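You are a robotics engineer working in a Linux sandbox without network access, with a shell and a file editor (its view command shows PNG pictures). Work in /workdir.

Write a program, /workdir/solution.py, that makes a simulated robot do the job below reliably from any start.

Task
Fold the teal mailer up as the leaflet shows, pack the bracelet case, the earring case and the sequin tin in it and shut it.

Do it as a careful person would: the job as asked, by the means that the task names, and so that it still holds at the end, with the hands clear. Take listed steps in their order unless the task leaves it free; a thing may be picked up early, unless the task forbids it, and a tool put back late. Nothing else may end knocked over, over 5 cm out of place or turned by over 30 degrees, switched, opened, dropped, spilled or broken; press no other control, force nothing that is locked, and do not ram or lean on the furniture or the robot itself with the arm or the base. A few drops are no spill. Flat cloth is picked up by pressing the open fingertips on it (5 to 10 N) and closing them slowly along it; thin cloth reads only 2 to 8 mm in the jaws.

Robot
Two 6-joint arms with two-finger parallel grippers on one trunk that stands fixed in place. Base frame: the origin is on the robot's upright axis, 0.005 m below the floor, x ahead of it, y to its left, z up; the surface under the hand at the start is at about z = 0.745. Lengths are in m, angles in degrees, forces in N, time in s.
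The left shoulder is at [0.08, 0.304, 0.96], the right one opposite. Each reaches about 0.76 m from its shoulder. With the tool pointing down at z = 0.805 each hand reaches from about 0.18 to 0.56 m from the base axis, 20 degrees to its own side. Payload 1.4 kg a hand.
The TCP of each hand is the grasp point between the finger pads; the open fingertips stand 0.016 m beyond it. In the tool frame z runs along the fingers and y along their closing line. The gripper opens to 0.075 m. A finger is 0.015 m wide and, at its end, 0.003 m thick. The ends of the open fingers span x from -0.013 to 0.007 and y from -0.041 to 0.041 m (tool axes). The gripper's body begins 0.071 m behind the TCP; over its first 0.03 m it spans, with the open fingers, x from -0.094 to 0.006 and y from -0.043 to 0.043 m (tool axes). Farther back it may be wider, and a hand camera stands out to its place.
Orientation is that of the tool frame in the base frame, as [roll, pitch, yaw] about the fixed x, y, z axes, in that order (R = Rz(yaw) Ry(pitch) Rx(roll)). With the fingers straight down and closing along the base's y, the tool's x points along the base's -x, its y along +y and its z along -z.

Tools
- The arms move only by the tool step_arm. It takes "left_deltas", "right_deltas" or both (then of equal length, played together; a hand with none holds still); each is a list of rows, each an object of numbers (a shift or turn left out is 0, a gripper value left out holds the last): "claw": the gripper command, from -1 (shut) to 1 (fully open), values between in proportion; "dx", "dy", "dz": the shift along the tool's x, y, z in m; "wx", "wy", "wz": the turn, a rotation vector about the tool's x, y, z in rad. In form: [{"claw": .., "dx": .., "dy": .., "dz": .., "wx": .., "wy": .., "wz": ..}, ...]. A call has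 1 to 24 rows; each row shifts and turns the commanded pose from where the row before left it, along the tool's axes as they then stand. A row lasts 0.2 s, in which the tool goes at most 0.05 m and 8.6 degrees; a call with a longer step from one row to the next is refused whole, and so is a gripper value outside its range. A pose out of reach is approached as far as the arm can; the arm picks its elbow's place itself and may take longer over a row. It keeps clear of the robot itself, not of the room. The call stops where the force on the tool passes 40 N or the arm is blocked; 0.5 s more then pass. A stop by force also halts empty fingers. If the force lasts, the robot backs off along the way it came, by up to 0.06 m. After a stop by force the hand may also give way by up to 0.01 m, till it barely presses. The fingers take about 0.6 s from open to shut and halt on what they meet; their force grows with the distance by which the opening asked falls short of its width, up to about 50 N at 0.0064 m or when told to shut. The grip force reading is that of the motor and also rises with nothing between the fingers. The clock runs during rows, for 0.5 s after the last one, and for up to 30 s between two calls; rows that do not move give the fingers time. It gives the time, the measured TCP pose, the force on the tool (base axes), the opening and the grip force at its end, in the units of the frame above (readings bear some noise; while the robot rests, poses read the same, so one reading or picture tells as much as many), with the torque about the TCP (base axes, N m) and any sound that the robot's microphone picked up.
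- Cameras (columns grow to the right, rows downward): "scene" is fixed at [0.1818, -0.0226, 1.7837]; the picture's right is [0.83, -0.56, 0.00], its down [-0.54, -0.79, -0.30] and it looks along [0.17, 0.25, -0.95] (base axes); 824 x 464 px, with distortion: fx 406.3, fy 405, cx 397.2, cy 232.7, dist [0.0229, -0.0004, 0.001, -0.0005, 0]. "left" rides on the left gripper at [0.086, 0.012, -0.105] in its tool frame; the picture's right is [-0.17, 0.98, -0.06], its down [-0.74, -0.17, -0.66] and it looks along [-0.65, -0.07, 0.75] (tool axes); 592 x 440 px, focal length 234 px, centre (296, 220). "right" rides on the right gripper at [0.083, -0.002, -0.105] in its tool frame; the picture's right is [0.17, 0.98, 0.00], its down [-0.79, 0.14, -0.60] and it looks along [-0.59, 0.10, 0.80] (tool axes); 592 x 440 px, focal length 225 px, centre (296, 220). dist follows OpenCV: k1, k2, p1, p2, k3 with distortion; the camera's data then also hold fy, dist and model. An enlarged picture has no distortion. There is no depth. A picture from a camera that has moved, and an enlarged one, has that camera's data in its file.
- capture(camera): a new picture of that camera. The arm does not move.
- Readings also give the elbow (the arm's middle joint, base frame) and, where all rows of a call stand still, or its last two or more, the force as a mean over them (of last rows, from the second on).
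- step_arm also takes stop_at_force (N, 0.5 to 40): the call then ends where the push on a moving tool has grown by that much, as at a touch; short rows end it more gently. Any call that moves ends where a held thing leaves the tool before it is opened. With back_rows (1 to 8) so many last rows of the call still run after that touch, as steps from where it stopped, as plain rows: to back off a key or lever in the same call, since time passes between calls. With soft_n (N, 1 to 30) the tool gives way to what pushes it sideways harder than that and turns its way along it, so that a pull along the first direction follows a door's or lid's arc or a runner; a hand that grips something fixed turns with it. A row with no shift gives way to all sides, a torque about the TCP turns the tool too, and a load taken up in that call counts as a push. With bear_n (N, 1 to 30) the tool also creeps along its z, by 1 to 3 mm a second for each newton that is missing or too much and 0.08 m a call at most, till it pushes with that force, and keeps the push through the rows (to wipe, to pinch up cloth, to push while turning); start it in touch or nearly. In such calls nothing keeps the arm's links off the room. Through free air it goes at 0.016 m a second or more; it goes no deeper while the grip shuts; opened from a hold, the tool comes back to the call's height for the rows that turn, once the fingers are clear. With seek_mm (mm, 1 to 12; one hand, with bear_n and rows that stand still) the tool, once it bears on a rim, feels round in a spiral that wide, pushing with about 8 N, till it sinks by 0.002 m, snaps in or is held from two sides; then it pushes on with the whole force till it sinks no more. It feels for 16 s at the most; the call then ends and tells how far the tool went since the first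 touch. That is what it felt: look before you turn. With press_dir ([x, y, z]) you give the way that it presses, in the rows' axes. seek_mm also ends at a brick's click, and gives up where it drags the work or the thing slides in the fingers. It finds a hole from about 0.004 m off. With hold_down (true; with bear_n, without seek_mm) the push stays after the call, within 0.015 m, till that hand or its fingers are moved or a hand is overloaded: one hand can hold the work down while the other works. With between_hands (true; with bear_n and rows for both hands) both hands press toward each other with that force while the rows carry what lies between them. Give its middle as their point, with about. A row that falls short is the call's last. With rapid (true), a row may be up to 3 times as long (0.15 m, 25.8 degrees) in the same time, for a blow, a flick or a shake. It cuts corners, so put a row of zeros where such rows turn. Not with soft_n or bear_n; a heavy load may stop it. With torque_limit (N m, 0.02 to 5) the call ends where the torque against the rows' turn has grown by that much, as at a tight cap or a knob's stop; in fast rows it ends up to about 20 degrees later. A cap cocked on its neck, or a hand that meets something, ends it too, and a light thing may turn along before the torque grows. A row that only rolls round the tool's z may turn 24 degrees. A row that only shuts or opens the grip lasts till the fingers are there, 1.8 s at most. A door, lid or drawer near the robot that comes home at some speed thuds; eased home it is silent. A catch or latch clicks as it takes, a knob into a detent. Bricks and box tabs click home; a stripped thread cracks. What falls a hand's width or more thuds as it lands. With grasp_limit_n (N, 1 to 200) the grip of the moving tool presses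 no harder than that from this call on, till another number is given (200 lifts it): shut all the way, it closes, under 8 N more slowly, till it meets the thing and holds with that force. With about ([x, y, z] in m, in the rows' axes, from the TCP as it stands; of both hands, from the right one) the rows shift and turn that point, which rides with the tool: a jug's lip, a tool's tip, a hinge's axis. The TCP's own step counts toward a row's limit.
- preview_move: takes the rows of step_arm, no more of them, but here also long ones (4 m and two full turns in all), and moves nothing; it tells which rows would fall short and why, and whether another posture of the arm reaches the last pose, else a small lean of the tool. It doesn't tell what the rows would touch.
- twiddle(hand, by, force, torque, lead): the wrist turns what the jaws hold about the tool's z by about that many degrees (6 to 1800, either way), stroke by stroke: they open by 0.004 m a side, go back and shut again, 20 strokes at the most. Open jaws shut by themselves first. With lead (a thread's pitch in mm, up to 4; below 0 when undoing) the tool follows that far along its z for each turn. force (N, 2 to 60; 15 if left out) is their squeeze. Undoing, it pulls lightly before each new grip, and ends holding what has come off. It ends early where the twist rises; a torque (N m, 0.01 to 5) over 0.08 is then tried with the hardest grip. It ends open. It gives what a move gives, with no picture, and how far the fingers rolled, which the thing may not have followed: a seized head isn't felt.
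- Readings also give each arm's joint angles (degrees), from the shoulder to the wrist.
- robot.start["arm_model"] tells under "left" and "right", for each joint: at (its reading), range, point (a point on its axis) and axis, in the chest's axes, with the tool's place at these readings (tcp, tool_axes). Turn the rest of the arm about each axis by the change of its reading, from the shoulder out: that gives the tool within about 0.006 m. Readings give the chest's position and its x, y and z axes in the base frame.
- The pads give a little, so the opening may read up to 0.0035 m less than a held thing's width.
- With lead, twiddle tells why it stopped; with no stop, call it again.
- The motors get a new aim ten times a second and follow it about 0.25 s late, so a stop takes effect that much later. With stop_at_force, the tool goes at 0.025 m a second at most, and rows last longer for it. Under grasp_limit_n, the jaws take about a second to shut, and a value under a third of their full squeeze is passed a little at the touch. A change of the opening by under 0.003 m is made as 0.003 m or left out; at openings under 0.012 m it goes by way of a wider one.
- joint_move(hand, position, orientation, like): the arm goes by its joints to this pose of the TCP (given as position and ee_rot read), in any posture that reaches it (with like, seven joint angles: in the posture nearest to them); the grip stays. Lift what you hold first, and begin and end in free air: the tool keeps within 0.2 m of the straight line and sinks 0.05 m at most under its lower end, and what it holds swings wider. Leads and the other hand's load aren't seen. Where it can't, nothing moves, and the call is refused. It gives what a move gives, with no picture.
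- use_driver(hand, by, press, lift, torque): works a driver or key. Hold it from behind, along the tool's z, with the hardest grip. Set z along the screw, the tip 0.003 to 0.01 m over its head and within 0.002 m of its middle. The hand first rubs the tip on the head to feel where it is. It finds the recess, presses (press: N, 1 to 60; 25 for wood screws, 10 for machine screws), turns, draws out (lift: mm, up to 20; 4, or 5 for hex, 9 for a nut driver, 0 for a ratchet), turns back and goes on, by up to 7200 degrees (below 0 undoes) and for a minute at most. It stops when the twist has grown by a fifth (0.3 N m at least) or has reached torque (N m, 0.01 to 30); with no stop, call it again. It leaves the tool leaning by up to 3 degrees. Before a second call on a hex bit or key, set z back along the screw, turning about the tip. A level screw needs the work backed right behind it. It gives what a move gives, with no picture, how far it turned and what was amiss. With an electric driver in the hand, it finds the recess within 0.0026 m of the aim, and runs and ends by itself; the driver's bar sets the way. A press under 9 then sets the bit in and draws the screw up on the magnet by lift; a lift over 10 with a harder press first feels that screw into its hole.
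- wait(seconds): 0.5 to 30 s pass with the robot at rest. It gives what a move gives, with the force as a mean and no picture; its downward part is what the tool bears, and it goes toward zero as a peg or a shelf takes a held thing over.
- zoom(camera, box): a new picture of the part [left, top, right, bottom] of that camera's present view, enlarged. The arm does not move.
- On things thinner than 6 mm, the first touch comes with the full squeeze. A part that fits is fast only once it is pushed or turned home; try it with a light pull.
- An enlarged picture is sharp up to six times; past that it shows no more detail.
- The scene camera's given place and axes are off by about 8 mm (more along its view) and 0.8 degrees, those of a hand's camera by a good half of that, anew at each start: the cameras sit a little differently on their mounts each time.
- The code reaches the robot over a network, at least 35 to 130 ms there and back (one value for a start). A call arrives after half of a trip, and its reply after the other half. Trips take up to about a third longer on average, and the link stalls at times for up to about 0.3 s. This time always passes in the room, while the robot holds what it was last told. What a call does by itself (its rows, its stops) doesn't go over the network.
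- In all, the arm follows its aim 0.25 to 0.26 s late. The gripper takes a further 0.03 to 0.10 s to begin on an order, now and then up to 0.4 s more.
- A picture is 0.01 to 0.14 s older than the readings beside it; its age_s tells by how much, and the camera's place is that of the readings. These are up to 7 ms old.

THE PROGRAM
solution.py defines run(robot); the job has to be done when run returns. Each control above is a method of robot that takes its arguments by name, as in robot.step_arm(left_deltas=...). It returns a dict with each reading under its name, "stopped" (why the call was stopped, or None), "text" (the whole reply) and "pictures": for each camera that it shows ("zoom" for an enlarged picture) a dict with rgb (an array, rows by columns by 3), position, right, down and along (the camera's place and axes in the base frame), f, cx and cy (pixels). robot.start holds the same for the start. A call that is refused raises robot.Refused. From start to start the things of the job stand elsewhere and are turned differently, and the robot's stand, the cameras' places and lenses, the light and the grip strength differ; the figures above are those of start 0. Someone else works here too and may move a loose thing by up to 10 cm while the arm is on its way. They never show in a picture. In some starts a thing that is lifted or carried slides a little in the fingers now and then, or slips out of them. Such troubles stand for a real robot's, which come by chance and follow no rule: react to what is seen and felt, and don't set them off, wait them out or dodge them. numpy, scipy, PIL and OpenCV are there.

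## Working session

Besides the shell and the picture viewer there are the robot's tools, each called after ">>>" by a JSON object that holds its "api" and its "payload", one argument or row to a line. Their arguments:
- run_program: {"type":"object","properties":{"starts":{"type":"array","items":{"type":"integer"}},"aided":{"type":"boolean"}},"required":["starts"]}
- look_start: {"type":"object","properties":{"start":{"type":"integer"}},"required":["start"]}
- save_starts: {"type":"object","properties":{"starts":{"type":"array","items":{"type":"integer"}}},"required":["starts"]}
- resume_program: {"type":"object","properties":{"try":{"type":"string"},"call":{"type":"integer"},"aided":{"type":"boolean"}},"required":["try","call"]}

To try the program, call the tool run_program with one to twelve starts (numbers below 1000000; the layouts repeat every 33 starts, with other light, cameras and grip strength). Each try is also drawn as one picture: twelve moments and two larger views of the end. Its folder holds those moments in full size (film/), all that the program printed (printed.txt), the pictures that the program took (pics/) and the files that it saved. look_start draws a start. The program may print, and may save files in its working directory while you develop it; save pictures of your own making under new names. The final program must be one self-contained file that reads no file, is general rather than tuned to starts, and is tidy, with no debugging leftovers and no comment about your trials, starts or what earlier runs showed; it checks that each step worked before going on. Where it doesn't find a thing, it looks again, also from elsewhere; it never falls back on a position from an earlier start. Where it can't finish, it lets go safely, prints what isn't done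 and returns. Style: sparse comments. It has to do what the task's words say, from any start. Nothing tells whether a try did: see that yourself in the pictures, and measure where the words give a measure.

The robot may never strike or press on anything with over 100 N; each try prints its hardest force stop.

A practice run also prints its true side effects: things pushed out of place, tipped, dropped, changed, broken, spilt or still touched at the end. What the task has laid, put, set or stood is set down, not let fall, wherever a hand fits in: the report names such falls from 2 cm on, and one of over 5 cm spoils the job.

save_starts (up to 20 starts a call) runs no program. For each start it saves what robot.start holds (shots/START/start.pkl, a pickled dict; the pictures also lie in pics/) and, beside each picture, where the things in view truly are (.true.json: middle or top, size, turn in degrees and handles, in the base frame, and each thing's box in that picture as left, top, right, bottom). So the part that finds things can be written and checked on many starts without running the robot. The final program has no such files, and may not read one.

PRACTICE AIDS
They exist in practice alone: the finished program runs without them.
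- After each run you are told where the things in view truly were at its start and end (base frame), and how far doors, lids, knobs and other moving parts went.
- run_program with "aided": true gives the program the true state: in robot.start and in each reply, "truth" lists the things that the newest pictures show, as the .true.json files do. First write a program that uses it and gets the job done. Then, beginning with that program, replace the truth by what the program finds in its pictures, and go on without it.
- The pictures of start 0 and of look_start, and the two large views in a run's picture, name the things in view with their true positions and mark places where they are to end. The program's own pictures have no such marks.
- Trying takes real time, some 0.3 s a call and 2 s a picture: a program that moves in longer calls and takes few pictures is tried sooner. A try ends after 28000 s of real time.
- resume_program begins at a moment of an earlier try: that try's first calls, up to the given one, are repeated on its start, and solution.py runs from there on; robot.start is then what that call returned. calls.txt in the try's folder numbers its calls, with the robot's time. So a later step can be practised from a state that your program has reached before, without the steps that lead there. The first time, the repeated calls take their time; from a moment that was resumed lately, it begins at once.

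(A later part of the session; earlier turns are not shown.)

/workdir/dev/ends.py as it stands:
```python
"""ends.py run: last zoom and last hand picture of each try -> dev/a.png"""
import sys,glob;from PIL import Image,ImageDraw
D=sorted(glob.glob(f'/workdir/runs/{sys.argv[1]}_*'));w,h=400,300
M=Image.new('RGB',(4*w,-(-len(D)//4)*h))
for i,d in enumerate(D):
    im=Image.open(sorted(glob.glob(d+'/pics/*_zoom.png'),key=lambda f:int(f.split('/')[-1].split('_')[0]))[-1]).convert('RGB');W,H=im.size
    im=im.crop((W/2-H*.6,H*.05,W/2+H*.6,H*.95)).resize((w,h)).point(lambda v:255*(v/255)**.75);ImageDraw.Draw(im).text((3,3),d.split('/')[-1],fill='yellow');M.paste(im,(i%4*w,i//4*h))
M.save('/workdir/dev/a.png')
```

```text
truly, at the start (base frame, m): teal mailer middle [0.407, 0.087, 0.748], turned -100.0 degrees; bracelet case middle [0.309, -0.118, 0.765], turned 21.0 degrees; teal mailer inside top [0.411, 0.086, 0.749], turned -100.0 degrees; earring case middle [0.408, -0.137, 0.765], turned -26.0 degrees; sequin tin middle [0.497, -0.183, 0.765], turned -108.0 degrees; teal mailer front wall middle [0.316, 0.104, 0.748], turned to 0.0 degrees (shut 90.0, open 0.0); order board middle [0.384, -0.146, 0.752], turned 69.0 degrees; teal mailer right inner wall middle [0.371, -0.109, 0.748], turned to -0.0 degrees (shut 90.0, open 0.0); teal mailer right front ear middle [0.295, -0.017, 0.748], turned to -0.0 degrees (shut 90.0, open 0.0); teal mailer right wall top middle [0.377, -0.075, 0.748], turned to -0.0 degrees (shut 90.0, open 0.0); teal mailer left front ear middle [0.339, 0.224, 0.748], turned to -0.0 degrees (shut 90.0, open 0.0); teal mailer right outer wall middle [0.384, -0.041, 0.748], turned to 0.0 degrees (shut 90.0, open 0.0); teal mailer left outer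 wall middle [0.431, 0.215, 0.748], turned to -0.0 degrees (shut 90.0, open 0.0); teal mailer back wall middle [0.499, 0.07, 0.748], turned to 0.0 degrees (shut 90.0, open 0.0); teal mailer left wall top middle [0.437, 0.249, 0.748], turned to -0.0 degrees (shut 90.0, open 0.0); teal mailer right back ear middle [0.475, -0.05, 0.748], turned to 0.0 degrees (shut 90.0, open 0.0)
truly, at the end (base frame, m): teal mailer middle [0.435, 0.078, 0.748], turned -79.0 degrees; order board middle [0.378, -0.145, 0.751], turned 71.0 degrees; teal mailer right wall top middle [0.453, -0.016, 0.811], turned to 88.4 degrees (shut 90.0, open 0.0); teal mailer right front ear middle [0.419, -0.022, 0.778], turned to 89.5 degrees (shut 90.0, open 0.0); teal mailer right outer wall middle [0.453, -0.019, 0.78], turned to 89.6 degrees (shut 90.0, open 0.0); teal mailer right inner wall middle [0.452, -0.012, 0.78], turned to 90.9 degrees (shut 90.0, open 0.0); teal mailer right lid wing middle [0.451, -0.006, 0.785], turned to 93.1 degrees (shut 90.0, open 0.0); teal mailer left wall top middle [0.416, 0.171, 0.811], turned to 88.7 degrees (shut 90.0, open 0.0)
truly, parts that move: teal mailer front wall turns from 90 (shut) to 0 (open) degrees: 0 at the start, 0 to 149.3 on the way, 89.2 at the end; teal mailer right inner wall turns from 90 (shut) to 0 (open) degrees: -0 at the start, -0.1 to 111 on the way, 90.9 at the end; teal mailer right front ear turns from 90 (shut) to 0 (open) degrees: -0 at the start, -29.8 to 155.4 on the way, 89.5 at the end; teal mailer right wall top turns from 90 (shut) to 0 (open) degrees: -0 at the start, -1 to 94.4 on the way, 88.4 at the end; teal mailer left front ear turns from 90 (shut) to 0 (open) degrees: -0 at the start, -29.8 to 154.8 on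 the way, 89.5 at the end; teal mailer right outer wall turns from 90 (shut) to 0 (open) degrees: 0 at the start, 0 to 90.4 on the way, 89.6 at the end; teal mailer left outer wall turns from 90 (shut) to 0 (open) degrees: -0 at the start, -0.1 to 90.4 on the way, 89.6 at the end; teal mailer back wall turns from 90 (shut) to 0 (open) degrees: 0 at the start, -0.1 to 153.8 on the way, 91.2 at the end
The mailer is packed and shut.

start 337: the program ran to its end; ended at 1506 s after 805 calls; force stops 0; side effects: none; picture: runs/141_start337/film.png
truly, at the start (base frame, m): teal mailer middle [0.391, 0.213, 0.735], turned -75.0 degrees; bracelet case middle [0.577, -0.14, 0.751], turned -32.0 degrees; teal mailer inside top [0.395, 0.214, 0.737], turned -75.0 degrees; earring case middle [0.465, -0.141, 0.751], turned -67.0 degrees; sequin tin middle [0.374, -0.126, 0.751], turned 77.0 degrees; teal mailer front wall middle [0.301, 0.189, 0.735], turned to 0.0 degrees (shut 90.0, open 0.0); teal mailer right front ear middle [0.333, 0.071, 0.735], turned to -0.0 degrees (shut 90.0, open 0.0); teal mailer right outer wall middle [0.424, 0.087, 0.735], turned to 0.0 degrees (shut 90.0, open 0.0); teal mailer back wall middle [0.481, 0.237, 0.735], turned to -0.0 degrees (shut 90.0, open 0.0); teal mailer left front ear middle [0.271, 0.308, 0.735], turned to -0.0 degrees (shut 90.0, open 0.0); teal mailer left outer wall middle [0.357, 0.338, 0.735], turned to 0.0 degrees (shut 90.0, open 0.0); teal mailer right wall top middle [0.433, 0.053, 0.735], turned to 0.0 degrees (shut 90.0, open 0.0); order board middle [0.486, -0.13, 0.738], turned -105.0 degrees; teal mailer right back ear middle [0.511, 0.118, 0.735], turned to 0.0 degrees (shut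 90.0, open 0.0); teal mailer right inner wall middle [0.442, 0.02, 0.735], turned to 0.0 degrees (shut 90.0, open 0.0); teal mailer left wall top middle [0.348, 0.372, 0.735], turned to 0.0 degrees (shut 90.0, open 0.0)
truly, at the end (base frame, m): teal mailer middle [0.398, 0.125, 0.735], turned -82.0 degrees; order board middle [0.487, -0.129, 0.738], turned -105.0 degrees; teal mailer right wall top middle [0.412, 0.031, 0.798], turned to 92.7 degrees (shut 90.0, open 0.0); teal mailer right front ear middle [0.377, 0.026, 0.766], turned to 89.5 degrees (shut 90.0, open 0.0); teal mailer left wall top middle [0.384, 0.219, 0.798], turned to 90.5 degrees (shut 90.0, open 0.0); teal mailer right outer wall middle [0.412, 0.028, 0.767], turned to 89.6 degrees (shut 90.0, open 0.0); teal mailer left outer wall middle [0.383, 0.223, 0.767], turned to 89.6 degrees (shut 90.0, open 0.0); teal mailer left front ear middle [0.35, 0.214, 0.766], turned to 89.5 degrees (shut 90.0, open 0.0); teal mailer right inner wall middle [0.411, 0.035, 0.767], turned to 86.6 degrees (shut 90.0, open 0.0); teal mailer right lid wing middle [0.41, 0.041, 0.772], turned to 94.2 degrees (shut 90.0, open 0.0); teal mailer left inner wall middle [0.384, 0.216, 0.767], turned to 88.8 degrees (shut 90.0, open 0.0); teal mailer left lid wing middle [0.385, 0.209, 0.772], turned to 95.1 degrees (shut 90.0, open 0.0); polishing cloth middle [0.583, 0.806, 0.751], its own corners [[0.637, 0.88, 0.734], [0.586, 0.889, 0.741], [0.558, 0.712, 0.734], [0.665, 0.791, 0.747]], 29% lying open
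truly, parts that move: teal mailer front wall turns from 90 (shut) to 0 (open) degrees: 0 at the start, 0 to 151.9 on the way, 89.2 at the end; teal mailer right front ear turns from 90 (shut) to 0 (open) degrees: -0 at the start, -39.7 to 154.1 on the way, 89.5 at the end; teal mailer right outer wall turns from 90 (shut) to 0 (open) degrees: 0 at the start, 0 to 90.4 on the way, 89.6 at the end; teal mailer back wall turns from 90 (shut) to 0 (open) degrees: -0 at the start, -0 to 158.7 on the way, 91.2 at the end; teal mailer left front ear turns from 90 (shut) to 0 (open) degrees: -0 at the start, -39.7 to 151.2 on the way, 89.5 at the end; teal mailer left outer wall turns from 90 (shut) to 0 (open) degrees: 0 at the start, -0.1 to 90.4 on the way, 89.6 at the end; teal mailer right wall top turns from 90 (shut) to 0 (open) degrees: 0 at the start, -0.2 to 106.2 on the way, 92.7 at the end; teal mailer right back ear turns from 90 (shut) to 0 (open) degrees: 0 at the start, -70 to 156.6 on the way, 89.5 at the end
While trying to lock the left wall: the left hand cannot reach [403.0, 431.0, 792.0].
The mailer is packed and shut.

start 338: the program ran to its end; ended at 1504 s after 778 calls; force stops 0; side effects: none; picture: runs/141_start338/film.png
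truly, at the start (base frame, m): teal mailer middle [0.342, 0.377, 0.739], turned -92.0 degrees; bracelet case middle [0.446, -0.093, 0.755], turned 143.0 degrees; teal mailer inside top [0.346, 0.377, 0.74], turned -92.0 degrees; earring case middle [0.344, -0.093, 0.755], turned -27.0 degrees; sequin tin middle [0.272, -0.1, 0.755], turned -167.0 degrees; teal mailer right outer wall middle [0.339, 0.247, 0.739], turned to 0.0 degrees (shut 90.0, open 0.0); order board middle [0.366, -0.101, 0.742], turned -84.0 degrees; teal mailer right wall top middle [0.338, 0.212, 0.739], turned to 0.0 degrees (shut 90.0, open 0.0); teal mailer right front ear middle [0.247, 0.257, 0.739], turned to -0.0 degrees (shut 90.0, open 0.0); teal mailer right back ear middle [0.431, 0.252, 0.739], turned to 0.0 degrees (shut 90.0, open 0.0); teal mailer front wall middle [0.25, 0.379, 0.739], turned to 0.0 degrees (shut 90.0, open 0.0); teal mailer right inner wall middle [0.337, 0.178, 0.739], turned to 0.0 degrees (shut 90.0, open 0.0); teal mailer back wall middle [0.435, 0.374, 0.739], turned to -0.0 degrees (shut 90.0, open 0.0); teal mailer right lid wing middle [0.525, 0.261, 0.739], turned to 0.0 degrees (shut 90.0, open 0.0); teal mailer lid middle [0.527, 0.372, 0.739], turned to 0.0 degrees (shut 90.0, open 0.0); teal mailer left outer wall middle [0.346, 0.507, 0.739], turned to 0.0 degrees (shut 90.0, open 0.0)
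truly, at the end (base frame, m): teal mailer middle [0.371, 0.102, 0.739], turned -72.0 degrees; order board middle [0.367, -0.1, 0.742], turned -84.0 degrees; teal mailer right wall top middle [0.4, 0.012, 0.801], turned to 93.8 degrees (shut 90.0, open 0.0); teal mailer right front ear middle [0.368, 0.001, 0.769], turned to 89.5 degrees (shut 90.0, open 0.0); polishing cloth middle [0.428, 0.854, 0.755], its own corners [[0.474, 0.934, 0.738], [0.422, 0.937, 0.745], [0.413, 0.758, 0.738], [0.511, 0.847, 0.75]], 29% lying open; teal mailer right outer wall middle [0.401, 0.008, 0.77], turned to 89.6 degrees (shut 90.0, open 0.0); teal mailer right inner wall middle [0.399, 0.015, 0.77], turned to 85.5 degrees (shut 90.0, open 0.0); teal mailer right lid wing middle [0.398, 0.021, 0.776], turned to 93.4 degrees (shut 90.0, open 0.0); teal mailer left wall top middle [0.342, 0.193, 0.802], turned to 90.2 degrees (shut 90.0, open 0.0); teal mailer left outer wall middle [0.341, 0.196, 0.77], turned to 89.6 degrees (shut 90.0, open 0.0); teal mailer left lid wing middle [0.345, 0.184, 0.776], turned to 93.5 degrees (shut 90.0, open 0.0); teal mailer left front ear middle [0.309, 0.182, 0.769], turned to 89.5 degrees (shut 90.0, open 0.0); teal mailer front wall middle [0.312, 0.083, 0.77], turned to 89.2 degrees (shut 90.0, open 0.0); teal mailer tuck flap middle [0.315, 0.084, 0.769], turned to 88.6 degrees (shut 90.0, open 0.0)
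truly, parts that move: teal mailer right outer wall turns from 90 (shut) to 0 (open) degrees: 0 at the start, 0 to 90.4 on the way, 89.6 at the end; teal mailer right wall top turns from 90 (shut) to 0 (open) degrees: 0 at the start, -0.3 to 105.1 on the way, 93.8 at the end; teal mailer right front ear turns from 90 (shut) to 0 (open) degrees: -0 at the start, -36.2 to 153.7 on the way, 89.5 at the end; teal mailer right back ear turns from 90 (shut) to 0 (open) degrees: 0 at the start, -48.9 to 155.8 on the way, 89.5 at the end; teal mailer front wall turns from 90 (shut) to 0 (open) degrees: 0 at the start, 0 to 150.9 on the way, 89.2 at the end; teal mailer right inner wall turns from 90 (shut) to 0 (open) degrees: 0 at the start, -3.7 to 116.5 on the way, 85.5 at the end; teal mailer back wall turns from 90 (shut) to 0 (open) degrees: -0 at the start, -0 to 152.4 on the way, 91.2 at the end; teal mailer right lid wing turns from 90 (shut) to 0 (open) degrees: 0 at the start, 0 to 172 on the way, 93.4 at the end
The mailer is packed and shut.

start 339: the program ran to its end; ended at 1455 s after 773 calls; force stops 0; side effects: none; picture: runs/141_start339/film.png
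truly, at the start (base frame, m): teal mailer middle [0.413, -0.024, 0.743], turned -92.0 degrees; bracelet case middle [0.477, -0.352, 0.76], turned -71.0 degrees; teal mailer inside top [0.417, -0.024, 0.745], turned -92.0 degrees; earring case middle [0.396, -0.314, 0.76], turned -4.0 degrees; sequin tin middle [0.317, -0.267, 0.76], turned 167.0 degrees; teal mailer front wall middle [0.321, -0.021, 0.743], turned to 0.0 degrees (shut 90.0, open 0.0); teal mailer left front ear middle [0.326, 0.101, 0.743], turned to 0.0 degrees (shut 90.0, open 0.0); teal mailer right front ear middle [0.318, -0.144, 0.743], turned to -0.0 degrees (shut 90.0, open 0.0); teal mailer left outer wall middle [0.417, 0.106, 0.743], turned to 0.0 degrees (shut 90.0, open 0.0); teal mailer left wall top middle [0.419, 0.141, 0.743], turned to -0.0 degrees (shut 90.0, open 0.0); teal mailer right outer wall middle [0.409, -0.154, 0.743], turned to 0.0 degrees (shut 90.0, open 0.0); teal mailer left inner wall middle [0.42, 0.175, 0.743], turned to -0.0 degrees (shut 90.0, open 0.0); teal mailer right wall top middle [0.408, -0.189, 0.743], turned to -0.0 degrees (shut 90.0, open 0.0); teal mailer back wall middle [0.507, -0.027, 0.743], turned to -0.0 degrees (shut 90.0, open 0.0); order board middle [0.423, -0.313, 0.747], turned -124.0 degrees; teal mailer right inner wall middle [0.407, -0.223, 0.743], turned to -0.0 degrees (shut 90.0, open 0.0)
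truly, at the end (base frame, m): teal mailer middle [0.4, 0.098, 0.743], turned -89.0 degrees; order board middle [0.425, -0.312, 0.746], turned -126.0 degrees; polishing cloth middle [0.617, 0.601, 0.759], its own corners [[0.676, 0.671, 0.742], [0.625, 0.684, 0.749], [0.584, 0.51, 0.742], [0.697, 0.579, 0.755]], 29% lying open; teal mailer left wall top middle [0.399, 0.194, 0.806], turned to 89.8 degrees (shut 90.0, open 0.0); teal mailer left front ear middle [0.364, 0.193, 0.774], turned to 89.5 degrees (shut 90.0, open 0.0); teal mailer left outer wall middle [0.399, 0.197, 0.775], turned to 89.6 degrees (shut 90.0, open 0.0); teal mailer left inner wall middle [0.399, 0.19, 0.775], turned to 89.5 degrees (shut 90.0, open 0.0); teal mailer left lid wing middle [0.399, 0.184, 0.781], turned to 92.8 degrees (shut 90.0, open 0.0)
truly, parts that move: teal mailer front wall turns from 90 (shut) to 0 (open) degrees: 0 at the start, 0 to 150.8 on the way, 89.2 at the end; teal mailer left front ear turns from 90 (shut) to 0 (open) degrees: 0 at the start, -35.8 to 151.6 on the way, 89.5 at the end; teal mailer right front ear turns from 90 (shut) to 0 (open) degrees: -0 at the start, -35.8 to 152.9 on the way, 89.5 at the end; teal mailer left outer wall turns from 90 (shut) to 0 (open) degrees: 0 at the start, -0.1 to 90.4 on the way, 89.6 at the end; teal mailer left wall top turns from 90 (shut) to 0 (open) degrees: -0 at the start, -0.8 to 104.4 on the way, 89.8 at the end; teal mailer right outer wall turns from 90 (shut) to 0 (open) degrees: 0 at the start, -0.3 to 90.4 on the way, 89.6 at the end; teal mailer left inner wall turns from 90 (shut) to 0 (open) degrees: -0 at the start, -1.7 to 105.9 on the way, 89.5 at the end; teal mailer right wall top turns from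 90 (shut) to 0 (open) degrees: -0 at the start, -0.5 to 103.1 on the way, 90.2 at the end
The mailer is packed and shut.

start 340: the program ran to its end; ended at 1462 s after 762 calls; force stops 0; side effects: none; picture: runs/141_start340/film.png
truly, at the start (base frame, m): teal mailer middle [0.418, 0.217, 0.735], turned -80.0 degrees; bracelet case middle [0.507, -0.218, 0.751], turned 131.0 degrees; teal mailer inside top [0.422, 0.217, 0.737], turned -80.0 degrees; earring case middle [0.461, -0.131, 0.751], turned 104.0 degrees; sequin tin middle [0.406, -0.085, 0.751], turned 108.0 degrees; teal mailer front wall middle [0.327, 0.201, 0.735], turned to 0.0 degrees (shut 90.0, open 0.0); teal mailer right front ear middle [0.349, 0.08, 0.735], turned to -0.0 degrees (shut 90.0, open 0.0); teal mailer left front ear middle [0.307, 0.322, 0.735], turned to -0.0 degrees (shut 90.0, open 0.0); teal mailer right outer wall middle [0.44, 0.089, 0.735], turned to 0.0 degrees (shut 90.0, open 0.0); teal mailer right wall top middle [0.446, 0.054, 0.735], turned to 0.0 degrees (shut 90.0, open 0.0); teal mailer left outer wall middle [0.396, 0.345, 0.735], turned to 0.0 degrees (shut 90.0, open 0.0); teal mailer right inner wall middle [0.452, 0.021, 0.735], turned to 0.0 degrees (shut 90.0, open 0.0); teal mailer back wall middle [0.51, 0.233, 0.735], turned to -0.0 degrees (shut 90.0, open 0.0); teal mailer left wall top middle [0.39, 0.379, 0.735], turned to 0.0 degrees (shut 90.0, open 0.0); teal mailer right back ear middle [0.529, 0.112, 0.735], turned to 0.0 degrees (shut 90.0, open 0.0); teal mailer left inner wall middle [0.384, 0.413, 0.735], turned to 0.0 degrees (shut 90.0, open 0.0)
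truly, at the end (base frame, m): teal mailer middle [0.427, 0.111, 0.735], turned -78.0 degrees; order board middle [0.464, -0.163, 0.738], turned -142.0 degrees; teal mailer left wall top middle [0.408, 0.204, 0.798], turned to 89.9 degrees (shut 90.0, open 0.0); teal mailer right front ear middle [0.412, 0.01, 0.766], turned to 89.5 degrees (shut 90.0, open 0.0); teal mailer right wall top middle [0.446, 0.017, 0.798], turned to 89.2 degrees (shut 90.0, open 0.0); teal mailer left outer wall middle [0.407, 0.207, 0.767], turned to 89.6 degrees (shut 90.0, open 0.0); teal mailer left inner wall middle [0.408, 0.2, 0.767], turned to 89.4 degrees (shut 90.0, open 0.0); teal mailer left lid wing middle [0.41, 0.194, 0.772], turned to 93.4 degrees (shut 90.0, open 0.0); teal mailer right outer wall middle [0.446, 0.014, 0.767], turned to 89.6 degrees (shut 90.0, open 0.0)
truly, parts that move: teal mailer front wall turns from 90 (shut) to 0 (open) degrees: 0 at the start, 0 to 150.2 on the way, 89.2 at the end; teal mailer right front ear turns from 90 (shut) to 0 (open) degrees: -0 at the start, -33.6 to 151.2 on the way, 89.5 at the end; teal mailer left front ear turns from 90 (shut) to 0 (open) degrees: -0 at the start, -33.6 to 154.8 on the way, 89.5 at the end; teal mailer right outer wall turns from 90 (shut) to 0 (open) degrees: 0 at the start, -0.1 to 90.4 on the way, 89.6 at the end; teal mailer right wall top turns from 90 (shut) to 0 (open) degrees: 0 at the start, -0.6 to 94.7 on the way, 89.2 at the end; teal mailer left outer wall turns from 90 (shut) to 0 (open) degrees: 0 at the start, -0.1 to 90.4 on the way, 89.6 at the end; teal mailer right inner wall turns from 90 (shut) to 0 (open) degrees: 0 at the start, -1.8 to 110.2 on the way, 90.2 at the end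; teal mailer back wall turns from 90 (shut) to 0 (open) degrees: -0 at the start, -0.5 to 158.2 on the way, 91.2 at the end
The mailer is packed and shut.

start 341: the program ran to its end; ended at 1558 s after 815 calls; force stops 1, the hardest at 40 N; side effects: none; picture: runs/141_start341/film.png
truly, at the start (base frame, m): teal mailer middle [0.358, 0.213, 0.738], turned -69.0 degrees; bracelet case middle [0.398, -0.19, 0.754], turned 161.0 degrees; teal mailer inside top [0.362, 0.215, 0.74], turned -69.0 degrees; earring case middle [0.323, -0.123, 0.754], turned 38.0 degrees; sequin tin middle [0.265, -0.056, 0.754], turned 96.0 degrees; order board middle [0.338, -0.119, 0.741], turned -131.0 degrees; teal mailer front wall middle [0.272, 0.18, 0.738], turned to 0.0 degrees (shut 90.0, open 0.0); teal mailer right front ear middle [0.317, 0.066, 0.738], turned to -0.0 degrees (shut 90.0, open 0.0); teal mailer right inner wall middle [0.43, 0.027, 0.738], turned to 0.0 degrees (shut 90.0, open 0.0); teal mailer right outer wall middle [0.405, 0.092, 0.738], turned to 0.0 degrees (shut 90.0, open 0.0); teal mailer left front ear middle [0.229, 0.295, 0.738], turned to -0.0 degrees (shut 90.0, open 0.0); teal mailer right wall top middle [0.418, 0.059, 0.738], turned to 0.0 degrees (shut 90.0, open 0.0); teal mailer left outer wall middle [0.312, 0.335, 0.738], turned to 0.0 degrees (shut 90.0, open 0.0); teal mailer back wall middle [0.445, 0.247, 0.738], turned to -0.0 degrees (shut 90.0, open 0.0); teal mailer right back ear middle [0.488, 0.132, 0.738], turned to 0.0 degrees (shut 90.0, open 0.0); teal mailer left wall top middle [0.299, 0.367, 0.738], turned to 0.0 degrees (shut 90.0, open 0.0)
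truly, at the end (base frame, m): teal mailer middle [0.41, 0.113, 0.738], turned -86.0 degrees; order board middle [0.339, -0.119, 0.741], turned -131.0 degrees; teal mailer right wall top middle [0.417, 0.018, 0.801], turned to 93.7 degrees (shut 90.0, open 0.0); teal mailer right front ear middle [0.383, 0.016, 0.769], turned to 89.5 degrees (shut 90.0, open 0.0); teal mailer right outer wall middle [0.417, 0.015, 0.77], turned to 89.6 degrees (shut 90.0, open 0.0); teal mailer left wall top middle [0.403, 0.208, 0.801], turned to 88.9 degrees (shut 90.0, open 0.0); teal mailer right inner wall middle [0.417, 0.022, 0.77], turned to 85.7 degrees (shut 90.0, open 0.0); teal mailer right lid wing middle [0.417, 0.028, 0.776], turned to 93.7 degrees (shut 90.0, open 0.0); teal mailer left front ear middle [0.369, 0.206, 0.769], turned to 89.5 degrees (shut 90.0, open 0.0); teal mailer left outer wall middle [0.403, 0.211, 0.77], turned to 89.6 degrees (shut 90.0, open 0.0); polishing cloth middle [0.534, 0.812, 0.754], its own corners [[0.588, 0.887, 0.737], [0.537, 0.896, 0.744], [0.508, 0.72, 0.737], [0.616, 0.797, 0.75]], 29% lying open; teal mailer left inner wall middle [0.404, 0.204, 0.77], turned to 90.4 degrees (shut 90.0, open 0.0); teal mailer left lid wing middle [0.404, 0.199, 0.776], turned to 93.4 degrees (shut 90.0, open 0.0)
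truly, parts that move: teal mailer front wall turns from 90 (shut) to 0 (open) degrees: 0 at the start, 0 to 156.8 on the way, 89.2 at the end; teal mailer right front ear turns from 90 (shut) to 0 (open) degrees: -0 at the start, -56.1 to 154.8 on the way, 89.5 at the end; teal mailer right inner wall turns from 90 (shut) to 0 (open) degrees: 0 at the start, -4.9 to 111 on the way, 85.7 at the end; teal mailer right outer wall turns from 90 (shut) to 0 (open) degrees: 0 at the start, 0 to 90.4 on the way, 89.6 at the end; teal mailer left front ear turns from 90 (shut) to 0 (open) degrees: -0 at the start, -56.1 to 158.4 on the way, 89.5 at the end; teal mailer right wall top turns from 90 (shut) to 0 (open) degrees: 0 at the start, -0.5 to 106.4 on the way, 93.7 at the end; teal mailer left outer wall turns from 90 (shut) to 0 (open) degrees: 0 at the start, -0.1 to 90.5 on the way, 89.6 at the end; teal mailer back wall turns from 90 (shut) to 0 (open) degrees: -0 at the start, -0.1 to 158.3 on the way, 91.2 at the end
While trying to start the front wall: stopped in row 3 (left hand): the force on the tool passed its limit at 40 N (the readings are from after the stop); the commanded pose is now the measured one.
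While trying to pack the sequin tin: an arm fell short.
The mailer is packed and shut.
```

```bash
cd /workdir && cmp solution.py final.py && echo same && python3 dev/ends.py 141 && ls
```

```text
same
calls.pkl
dev
final.py
joints.txt
log.txt
old
pics
runs
shots
solution.py
src
start0
trace.txt
```

View /workdir/dev/a.png

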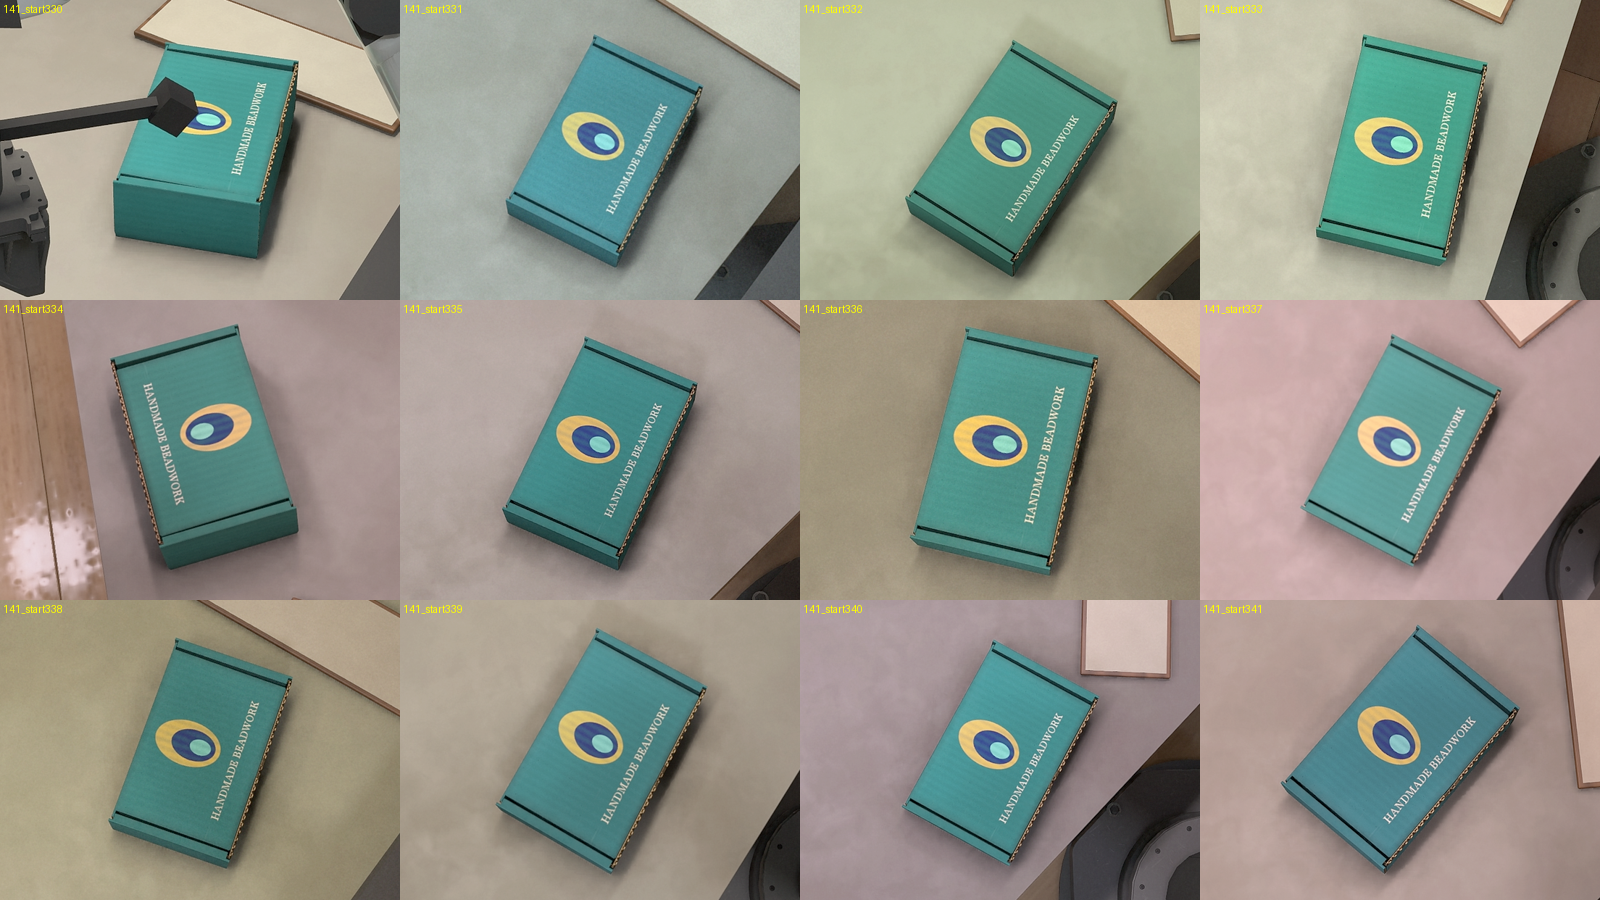

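>>> {"api": "run_program", "payload": {
  "starts": [342,343,344,345,346,347,348,349,350,351,352,353]
}}

```text
start 342: the program ran to its end; ended at 1584 s after 827 calls; force stops 0; side effects: none; picture: runs/142_start342/film.png
truly, at the start (base frame, m): teal mailer middle [0.4, 0.095, 0.742], turned -98.0 degrees; bracelet case middle [0.498, -0.207, 0.758], turned 96.0 degrees; teal mailer inside top [0.404, 0.094, 0.744], turned -98.0 degrees; earring case middle [0.388, -0.193, 0.758], turned 134.0 degrees; sequin tin middle [0.317, -0.218, 0.758], turned -92.0 degrees; teal mailer front wall middle [0.308, 0.107, 0.742], turned to 0.0 degrees (shut 90.0, open 0.0); teal mailer right front ear middle [0.293, -0.014, 0.742], turned to -0.0 degrees (shut 90.0, open 0.0); teal mailer left front ear middle [0.326, 0.228, 0.742], turned to -0.0 degrees (shut 90.0, open 0.0); teal mailer right outer wall middle [0.383, -0.034, 0.742], turned to 0.0 degrees (shut 90.0, open 0.0); teal mailer right wall top middle [0.378, -0.069, 0.742], turned to 0.0 degrees (shut 90.0, open 0.0); teal mailer left outer wall middle [0.418, 0.223, 0.742], turned to 0.0 degrees (shut 90.0, open 0.0); teal mailer right inner wall middle [0.373, -0.103, 0.742], turned to 0.0 degrees (shut 90.0, open 0.0); teal mailer left wall top middle [0.422, 0.258, 0.742], turned to 0.0 degrees (shut 90.0, open 0.0); teal mailer back wall middle [0.492, 0.082, 0.742], turned to -0.0 degrees (shut 90.0, open 0.0); teal mailer right back ear middle [0.474, -0.039, 0.742], turned to 0.0 degrees (shut 90.0, open 0.0); teal mailer left inner wall middle [0.427, 0.292, 0.742], turned to 0.0 degrees (shut 90.0, open 0.0)
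truly, at the end (base frame, m): teal mailer middle [0.399, 0.087, 0.742], turned -90.0 degrees; order board middle [0.417, -0.208, 0.745], turned -89.0 degrees; teal mailer right wall top middle [0.399, -0.008, 0.805], turned to 90.0 degrees (shut 90.0, open 0.0); polishing cloth middle [0.604, 0.684, 0.758], its own corners [[0.66, 0.756, 0.741], [0.609, 0.767, 0.748], [0.575, 0.592, 0.741], [0.685, 0.665, 0.754]], 29% lying open; teal mailer right front ear middle [0.364, -0.008, 0.773], turned to 89.5 degrees (shut 90.0, open 0.0); teal mailer right outer wall middle [0.399, -0.012, 0.774], turned to 89.6 degrees (shut 90.0, open 0.0); teal mailer right inner wall middle [0.399, -0.005, 0.774], turned to 89.3 degrees (shut 90.0, open 0.0); teal mailer right lid wing middle [0.399, 0.001, 0.779], turned to 93.1 degrees (shut 90.0, open 0.0); teal mailer left wall top middle [0.398, 0.182, 0.805], turned to 90.2 degrees (shut 90.0, open 0.0); teal mailer left front ear middle [0.364, 0.182, 0.773], turned to 89.5 degrees (shut 90.0, open 0.0); teal mailer left outer wall middle [0.398, 0.185, 0.774], turned to 89.6 degrees (shut 90.0, open 0.0); teal mailer left inner wall middle [0.398, 0.178, 0.774], turned to 89.1 degrees (shut 90.0, open 0.0)
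truly, parts that move: teal mailer front wall turns from 90 (shut) to 0 (open) degrees: 0 at the start, 0 to 152 on the way, 89.2 at the end; teal mailer right front ear turns from 90 (shut) to 0 (open) degrees: -0 at the start, -40.1 to 155.9 on the way, 89.5 at the end; teal mailer left front ear turns from 90 (shut) to 0 (open) degrees: -0 at the start, -40.1 to 155.1 on the way, 89.5 at the end; teal mailer right outer wall turns from 90 (shut) to 0 (open) degrees: 0 at the start, 0 to 90.5 on the way, 89.6 at the end; teal mailer right wall top turns from 90 (shut) to 0 (open) degrees: 0 at the start, -0.6 to 105.7 on the way, 90 at the end; teal mailer left outer wall turns from 90 (shut) to 0 (open) degrees: 0 at the start, -0.1 to 90.4 on the way, 89.6 at the end; teal mailer right inner wall turns from 90 (shut) to 0 (open) degrees: 0 at the start, -3.2 to 110.5 on the way, 89.3 at the end; teal mailer left wall top turns from 90 (shut) to 0 (open) degrees: 0 at the start, -0.4 to 96.6 on the way, 90.2 at the end
While trying to pack the earring case: the earring case has moved.
The mailer is packed and shut.

start 343: the program ran to its end; ended at 1371 s after 772 calls; force stops 0; side effects: none; picture: runs/142_start343/film.png
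truly, at the start (base frame, m): teal mailer middle [0.471, 0.214, 0.741], turned -88.0 degrees; bracelet case middle [0.507, -0.19, 0.757], turned 101.0 degrees; teal mailer inside top [0.475, 0.214, 0.743], turned -88.0 degrees; earring case middle [0.616, -0.161, 0.757], turned -46.0 degrees; sequin tin middle [0.683, -0.096, 0.757], turned -139.0 degrees; teal mailer right front ear middle [0.384, 0.088, 0.741], turned to -0.0 degrees (shut 90.0, open 0.0); teal mailer front wall middle [0.378, 0.21, 0.741], turned to 0.0 degrees (shut 90.0, open 0.0); teal mailer right outer wall middle [0.476, 0.084, 0.741], turned to 0.0 degrees (shut 90.0, open 0.0); teal mailer right wall top middle [0.477, 0.049, 0.741], turned to 0.0 degrees (shut 90.0, open 0.0); teal mailer right inner wall middle [0.479, 0.015, 0.741], turned to 0.0 degrees (shut 90.0, open 0.0); teal mailer left front ear middle [0.374, 0.332, 0.741], turned to -0.0 degrees (shut 90.0, open 0.0); teal mailer right back ear middle [0.567, 0.095, 0.741], turned to 0.0 degrees (shut 90.0, open 0.0); teal mailer left outer wall middle [0.465, 0.343, 0.741], turned to 0.0 degrees (shut 90.0, open 0.0); teal mailer back wall middle [0.564, 0.217, 0.741], turned to -0.0 degrees (shut 90.0, open 0.0); teal mailer left wall top middle [0.464, 0.378, 0.741], turned to 0.0 degrees (shut 90.0, open 0.0); teal mailer left inner wall middle [0.463, 0.413, 0.741], turned to 0.0 degrees (shut 90.0, open 0.0)
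truly, at the end (base frame, m): teal mailer middle [0.432, 0.057, 0.741], turned -88.0 degrees; teal mailer right wall top middle [0.436, -0.038, 0.804], turned to 93.2 degrees (shut 90.0, open 0.0); teal mailer right front ear middle [0.401, -0.039, 0.772], turned to 89.5 degrees (shut 90.0, open 0.0); teal mailer right outer wall middle [0.436, -0.042, 0.773], turned to 89.6 degrees (shut 90.0, open 0.0); teal mailer right inner wall middle [0.436, -0.034, 0.773], turned to 86.1 degrees (shut 90.0, open 0.0); teal mailer right lid wing middle [0.436, -0.029, 0.778], turned to 93.2 degrees (shut 90.0, open 0.0); polishing cloth middle [0.562, 0.761, 0.757], its own corners [[0.603, 0.843, 0.74], [0.551, 0.844, 0.747], [0.551, 0.665, 0.74], [0.645, 0.759, 0.753]], 29% lying open; order board middle [0.581, -0.158, 0.744], turned 113.0 degrees; teal mailer front wall middle [0.37, 0.055, 0.772], turned to 89.2 degrees (shut 90.0, open 0.0); teal mailer tuck flap middle [0.373, 0.055, 0.771], turned to 88.6 degrees (shut 90.0, open 0.0); teal mailer lid middle [0.432, 0.057, 0.802], turned to 91.0 degrees (shut 90.0, open 0.0)
truly, parts that move: teal mailer right front ear turns from 90 (shut) to 0 (open) degrees: -0 at the start, -41.4 to 155.2 on the way, 89.5 at the end; teal mailer front wall turns from 90 (shut) to 0 (open) degrees: 0 at the start, 0 to 152.4 on the way, 89.2 at the end; teal mailer right outer wall turns from 90 (shut) to 0 (open) degrees: 0 at the start, 0 to 90.4 on the way, 89.6 at the end; teal mailer right wall top turns from 90 (shut) to 0 (open) degrees: 0 at the start, 0 to 105 on the way, 93.2 at the end; teal mailer right inner wall turns from 90 (shut) to 0 (open) degrees: 0 at the start, -1.7 to 105.6 on the way, 86.1 at the end;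 teal mailer left front ear turns from 90 (shut) to 0 (open) degrees: -0 at the start, -41.4 to 153.5 on the way, 89.5 at the end; teal mailer right back ear turns from 90 (shut) to 0 (open) degrees: 0 at the start, -59.6 to 155.3 on the way, 89.5 at the end; teal mailer left outer wall turns from 90 (shut) to 0 (open) degrees: 0 at the start, -0.1 to 90.4 on the way, 89.6 at the end
While trying to pack the sequin tin: the sequin tin has moved.
The mailer is packed and shut.

start 344: the program ran to its end; ended at 1450 s after 762 calls; force stops 0; side effects: none; picture: runs/142_start344/film.png
truly, at the start (base frame, m): teal mailer middle [0.332, 0.359, 0.739], turned -117.0 degrees; bracelet case middle [0.398, -0.028, 0.755], turned -20.0 degrees; teal mailer inside top [0.336, 0.357, 0.741], turned -117.0 degrees; earring case middle [0.39, -0.108, 0.755], turned 103.0 degrees; sequin tin middle [0.369, -0.195, 0.755], turned 23.0 degrees; teal mailer right outer wall middle [0.273, 0.243, 0.739], turned to 0.0 degrees (shut 90.0, open 0.0); teal mailer right back ear middle [0.359, 0.208, 0.739], turned to 0.0 degrees (shut 90.0, open 0.0); teal mailer right wall top middle [0.258, 0.212, 0.739], turned to 0.0 degrees (shut 90.0, open 0.0); teal mailer right inner wall middle [0.242, 0.181, 0.739], turned to 0.0 degrees (shut 90.0, open 0.0); teal mailer right front ear middle [0.195, 0.291, 0.739], turned to -0.0 degrees (shut 90.0, open 0.0); teal mailer back wall middle [0.415, 0.317, 0.739], turned to -0.0 degrees (shut 90.0, open 0.0); teal mailer right lid wing middle [0.448, 0.177, 0.739], turned to 0.0 degrees (shut 90.0, open 0.0); teal mailer front wall middle [0.249, 0.401, 0.739], turned to 0.0 degrees (shut 90.0, open 0.0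); teal mailer lid middle [0.497, 0.276, 0.739], turned to 0.0 degrees (shut 90.0, open 0.0); teal mailer left back ear middle [0.469, 0.427, 0.739], turned to 0.0 degrees (shut 90.0, open 0.0); teal mailer left outer wall middle [0.391, 0.475, 0.739], turned to 0.0 degrees (shut 90.0, open 0.0)
truly, at the end (base frame, m): teal mailer middle [0.334, 0.185, 0.739], turned -67.0 degrees; order board middle [0.385, -0.106, 0.742], turned -10.0 degrees; teal mailer left wall top middle [0.296, 0.273, 0.802], turned to 89.0 degrees (shut 90.0, open 0.0); teal mailer left outer wall middle [0.295, 0.276, 0.771], turned to 89.6 degrees (shut 90.0, open 0.0); teal mailer left lid wing middle [0.3, 0.264, 0.776], turned to 93.3 degrees (shut 90.0, open 0.0); polishing cloth middle [0.419, 0.819, 0.755], its own corners [[0.465, 0.899, 0.738], [0.413, 0.903, 0.745], [0.403, 0.724, 0.738], [0.502, 0.813, 0.751]], 29% lying open; teal mailer left front ear middle [0.265, 0.259, 0.77], turned to 89.5 degrees (shut 90.0, open 0.0); teal mailer lid middle [0.334, 0.185, 0.8], turned to 91.0 degrees (shut 90.0, open 0.0); teal mailer back wall middle [0.39, 0.209, 0.771], turned to 91.2 degrees (shut 90.0, open 0.0)
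truly, parts that move: teal mailer right outer wall turns from 90 (shut) to 0 (open) degrees: 0 at the start, 0 to 90.4 on the way, 89.6 at the end; teal mailer right back ear turns from 90 (shut) to 0 (open) degrees: 0 at the start, -64.4 to 156.1 on the way, 89.5 at the end; teal mailer right wall top turns from 90 (shut) to 0 (open) degrees: 0 at the start, -1.2 to 98 on the way, 89.7 at the end; teal mailer right inner wall turns from 90 (shut) to 0 (open) degrees: 0 at the start, -2 to 109.8 on the way, 89.6 at the end; teal mailer right front ear turns from 90 (shut) to 0 (open) degrees: -0 at the start, -24.2 to 155 on the way, 89.5 at the end; teal mailer back wall turns from 90 (shut) to 0 (open) degrees: -0 at the start, -0 to 157.1 on the way, 91.2 at the end; teal mailer right lid wing turns from 90 (shut) to 0 (open) degrees: 0 at the start, 0 to 172 on the way, 93.7 at the end; teal mailer front wall turns from 90 (shut) to 0 (open) degrees: 0 at the start, 0 to 147.5 on the way, 89.2 at the end
The mailer is packed and shut.

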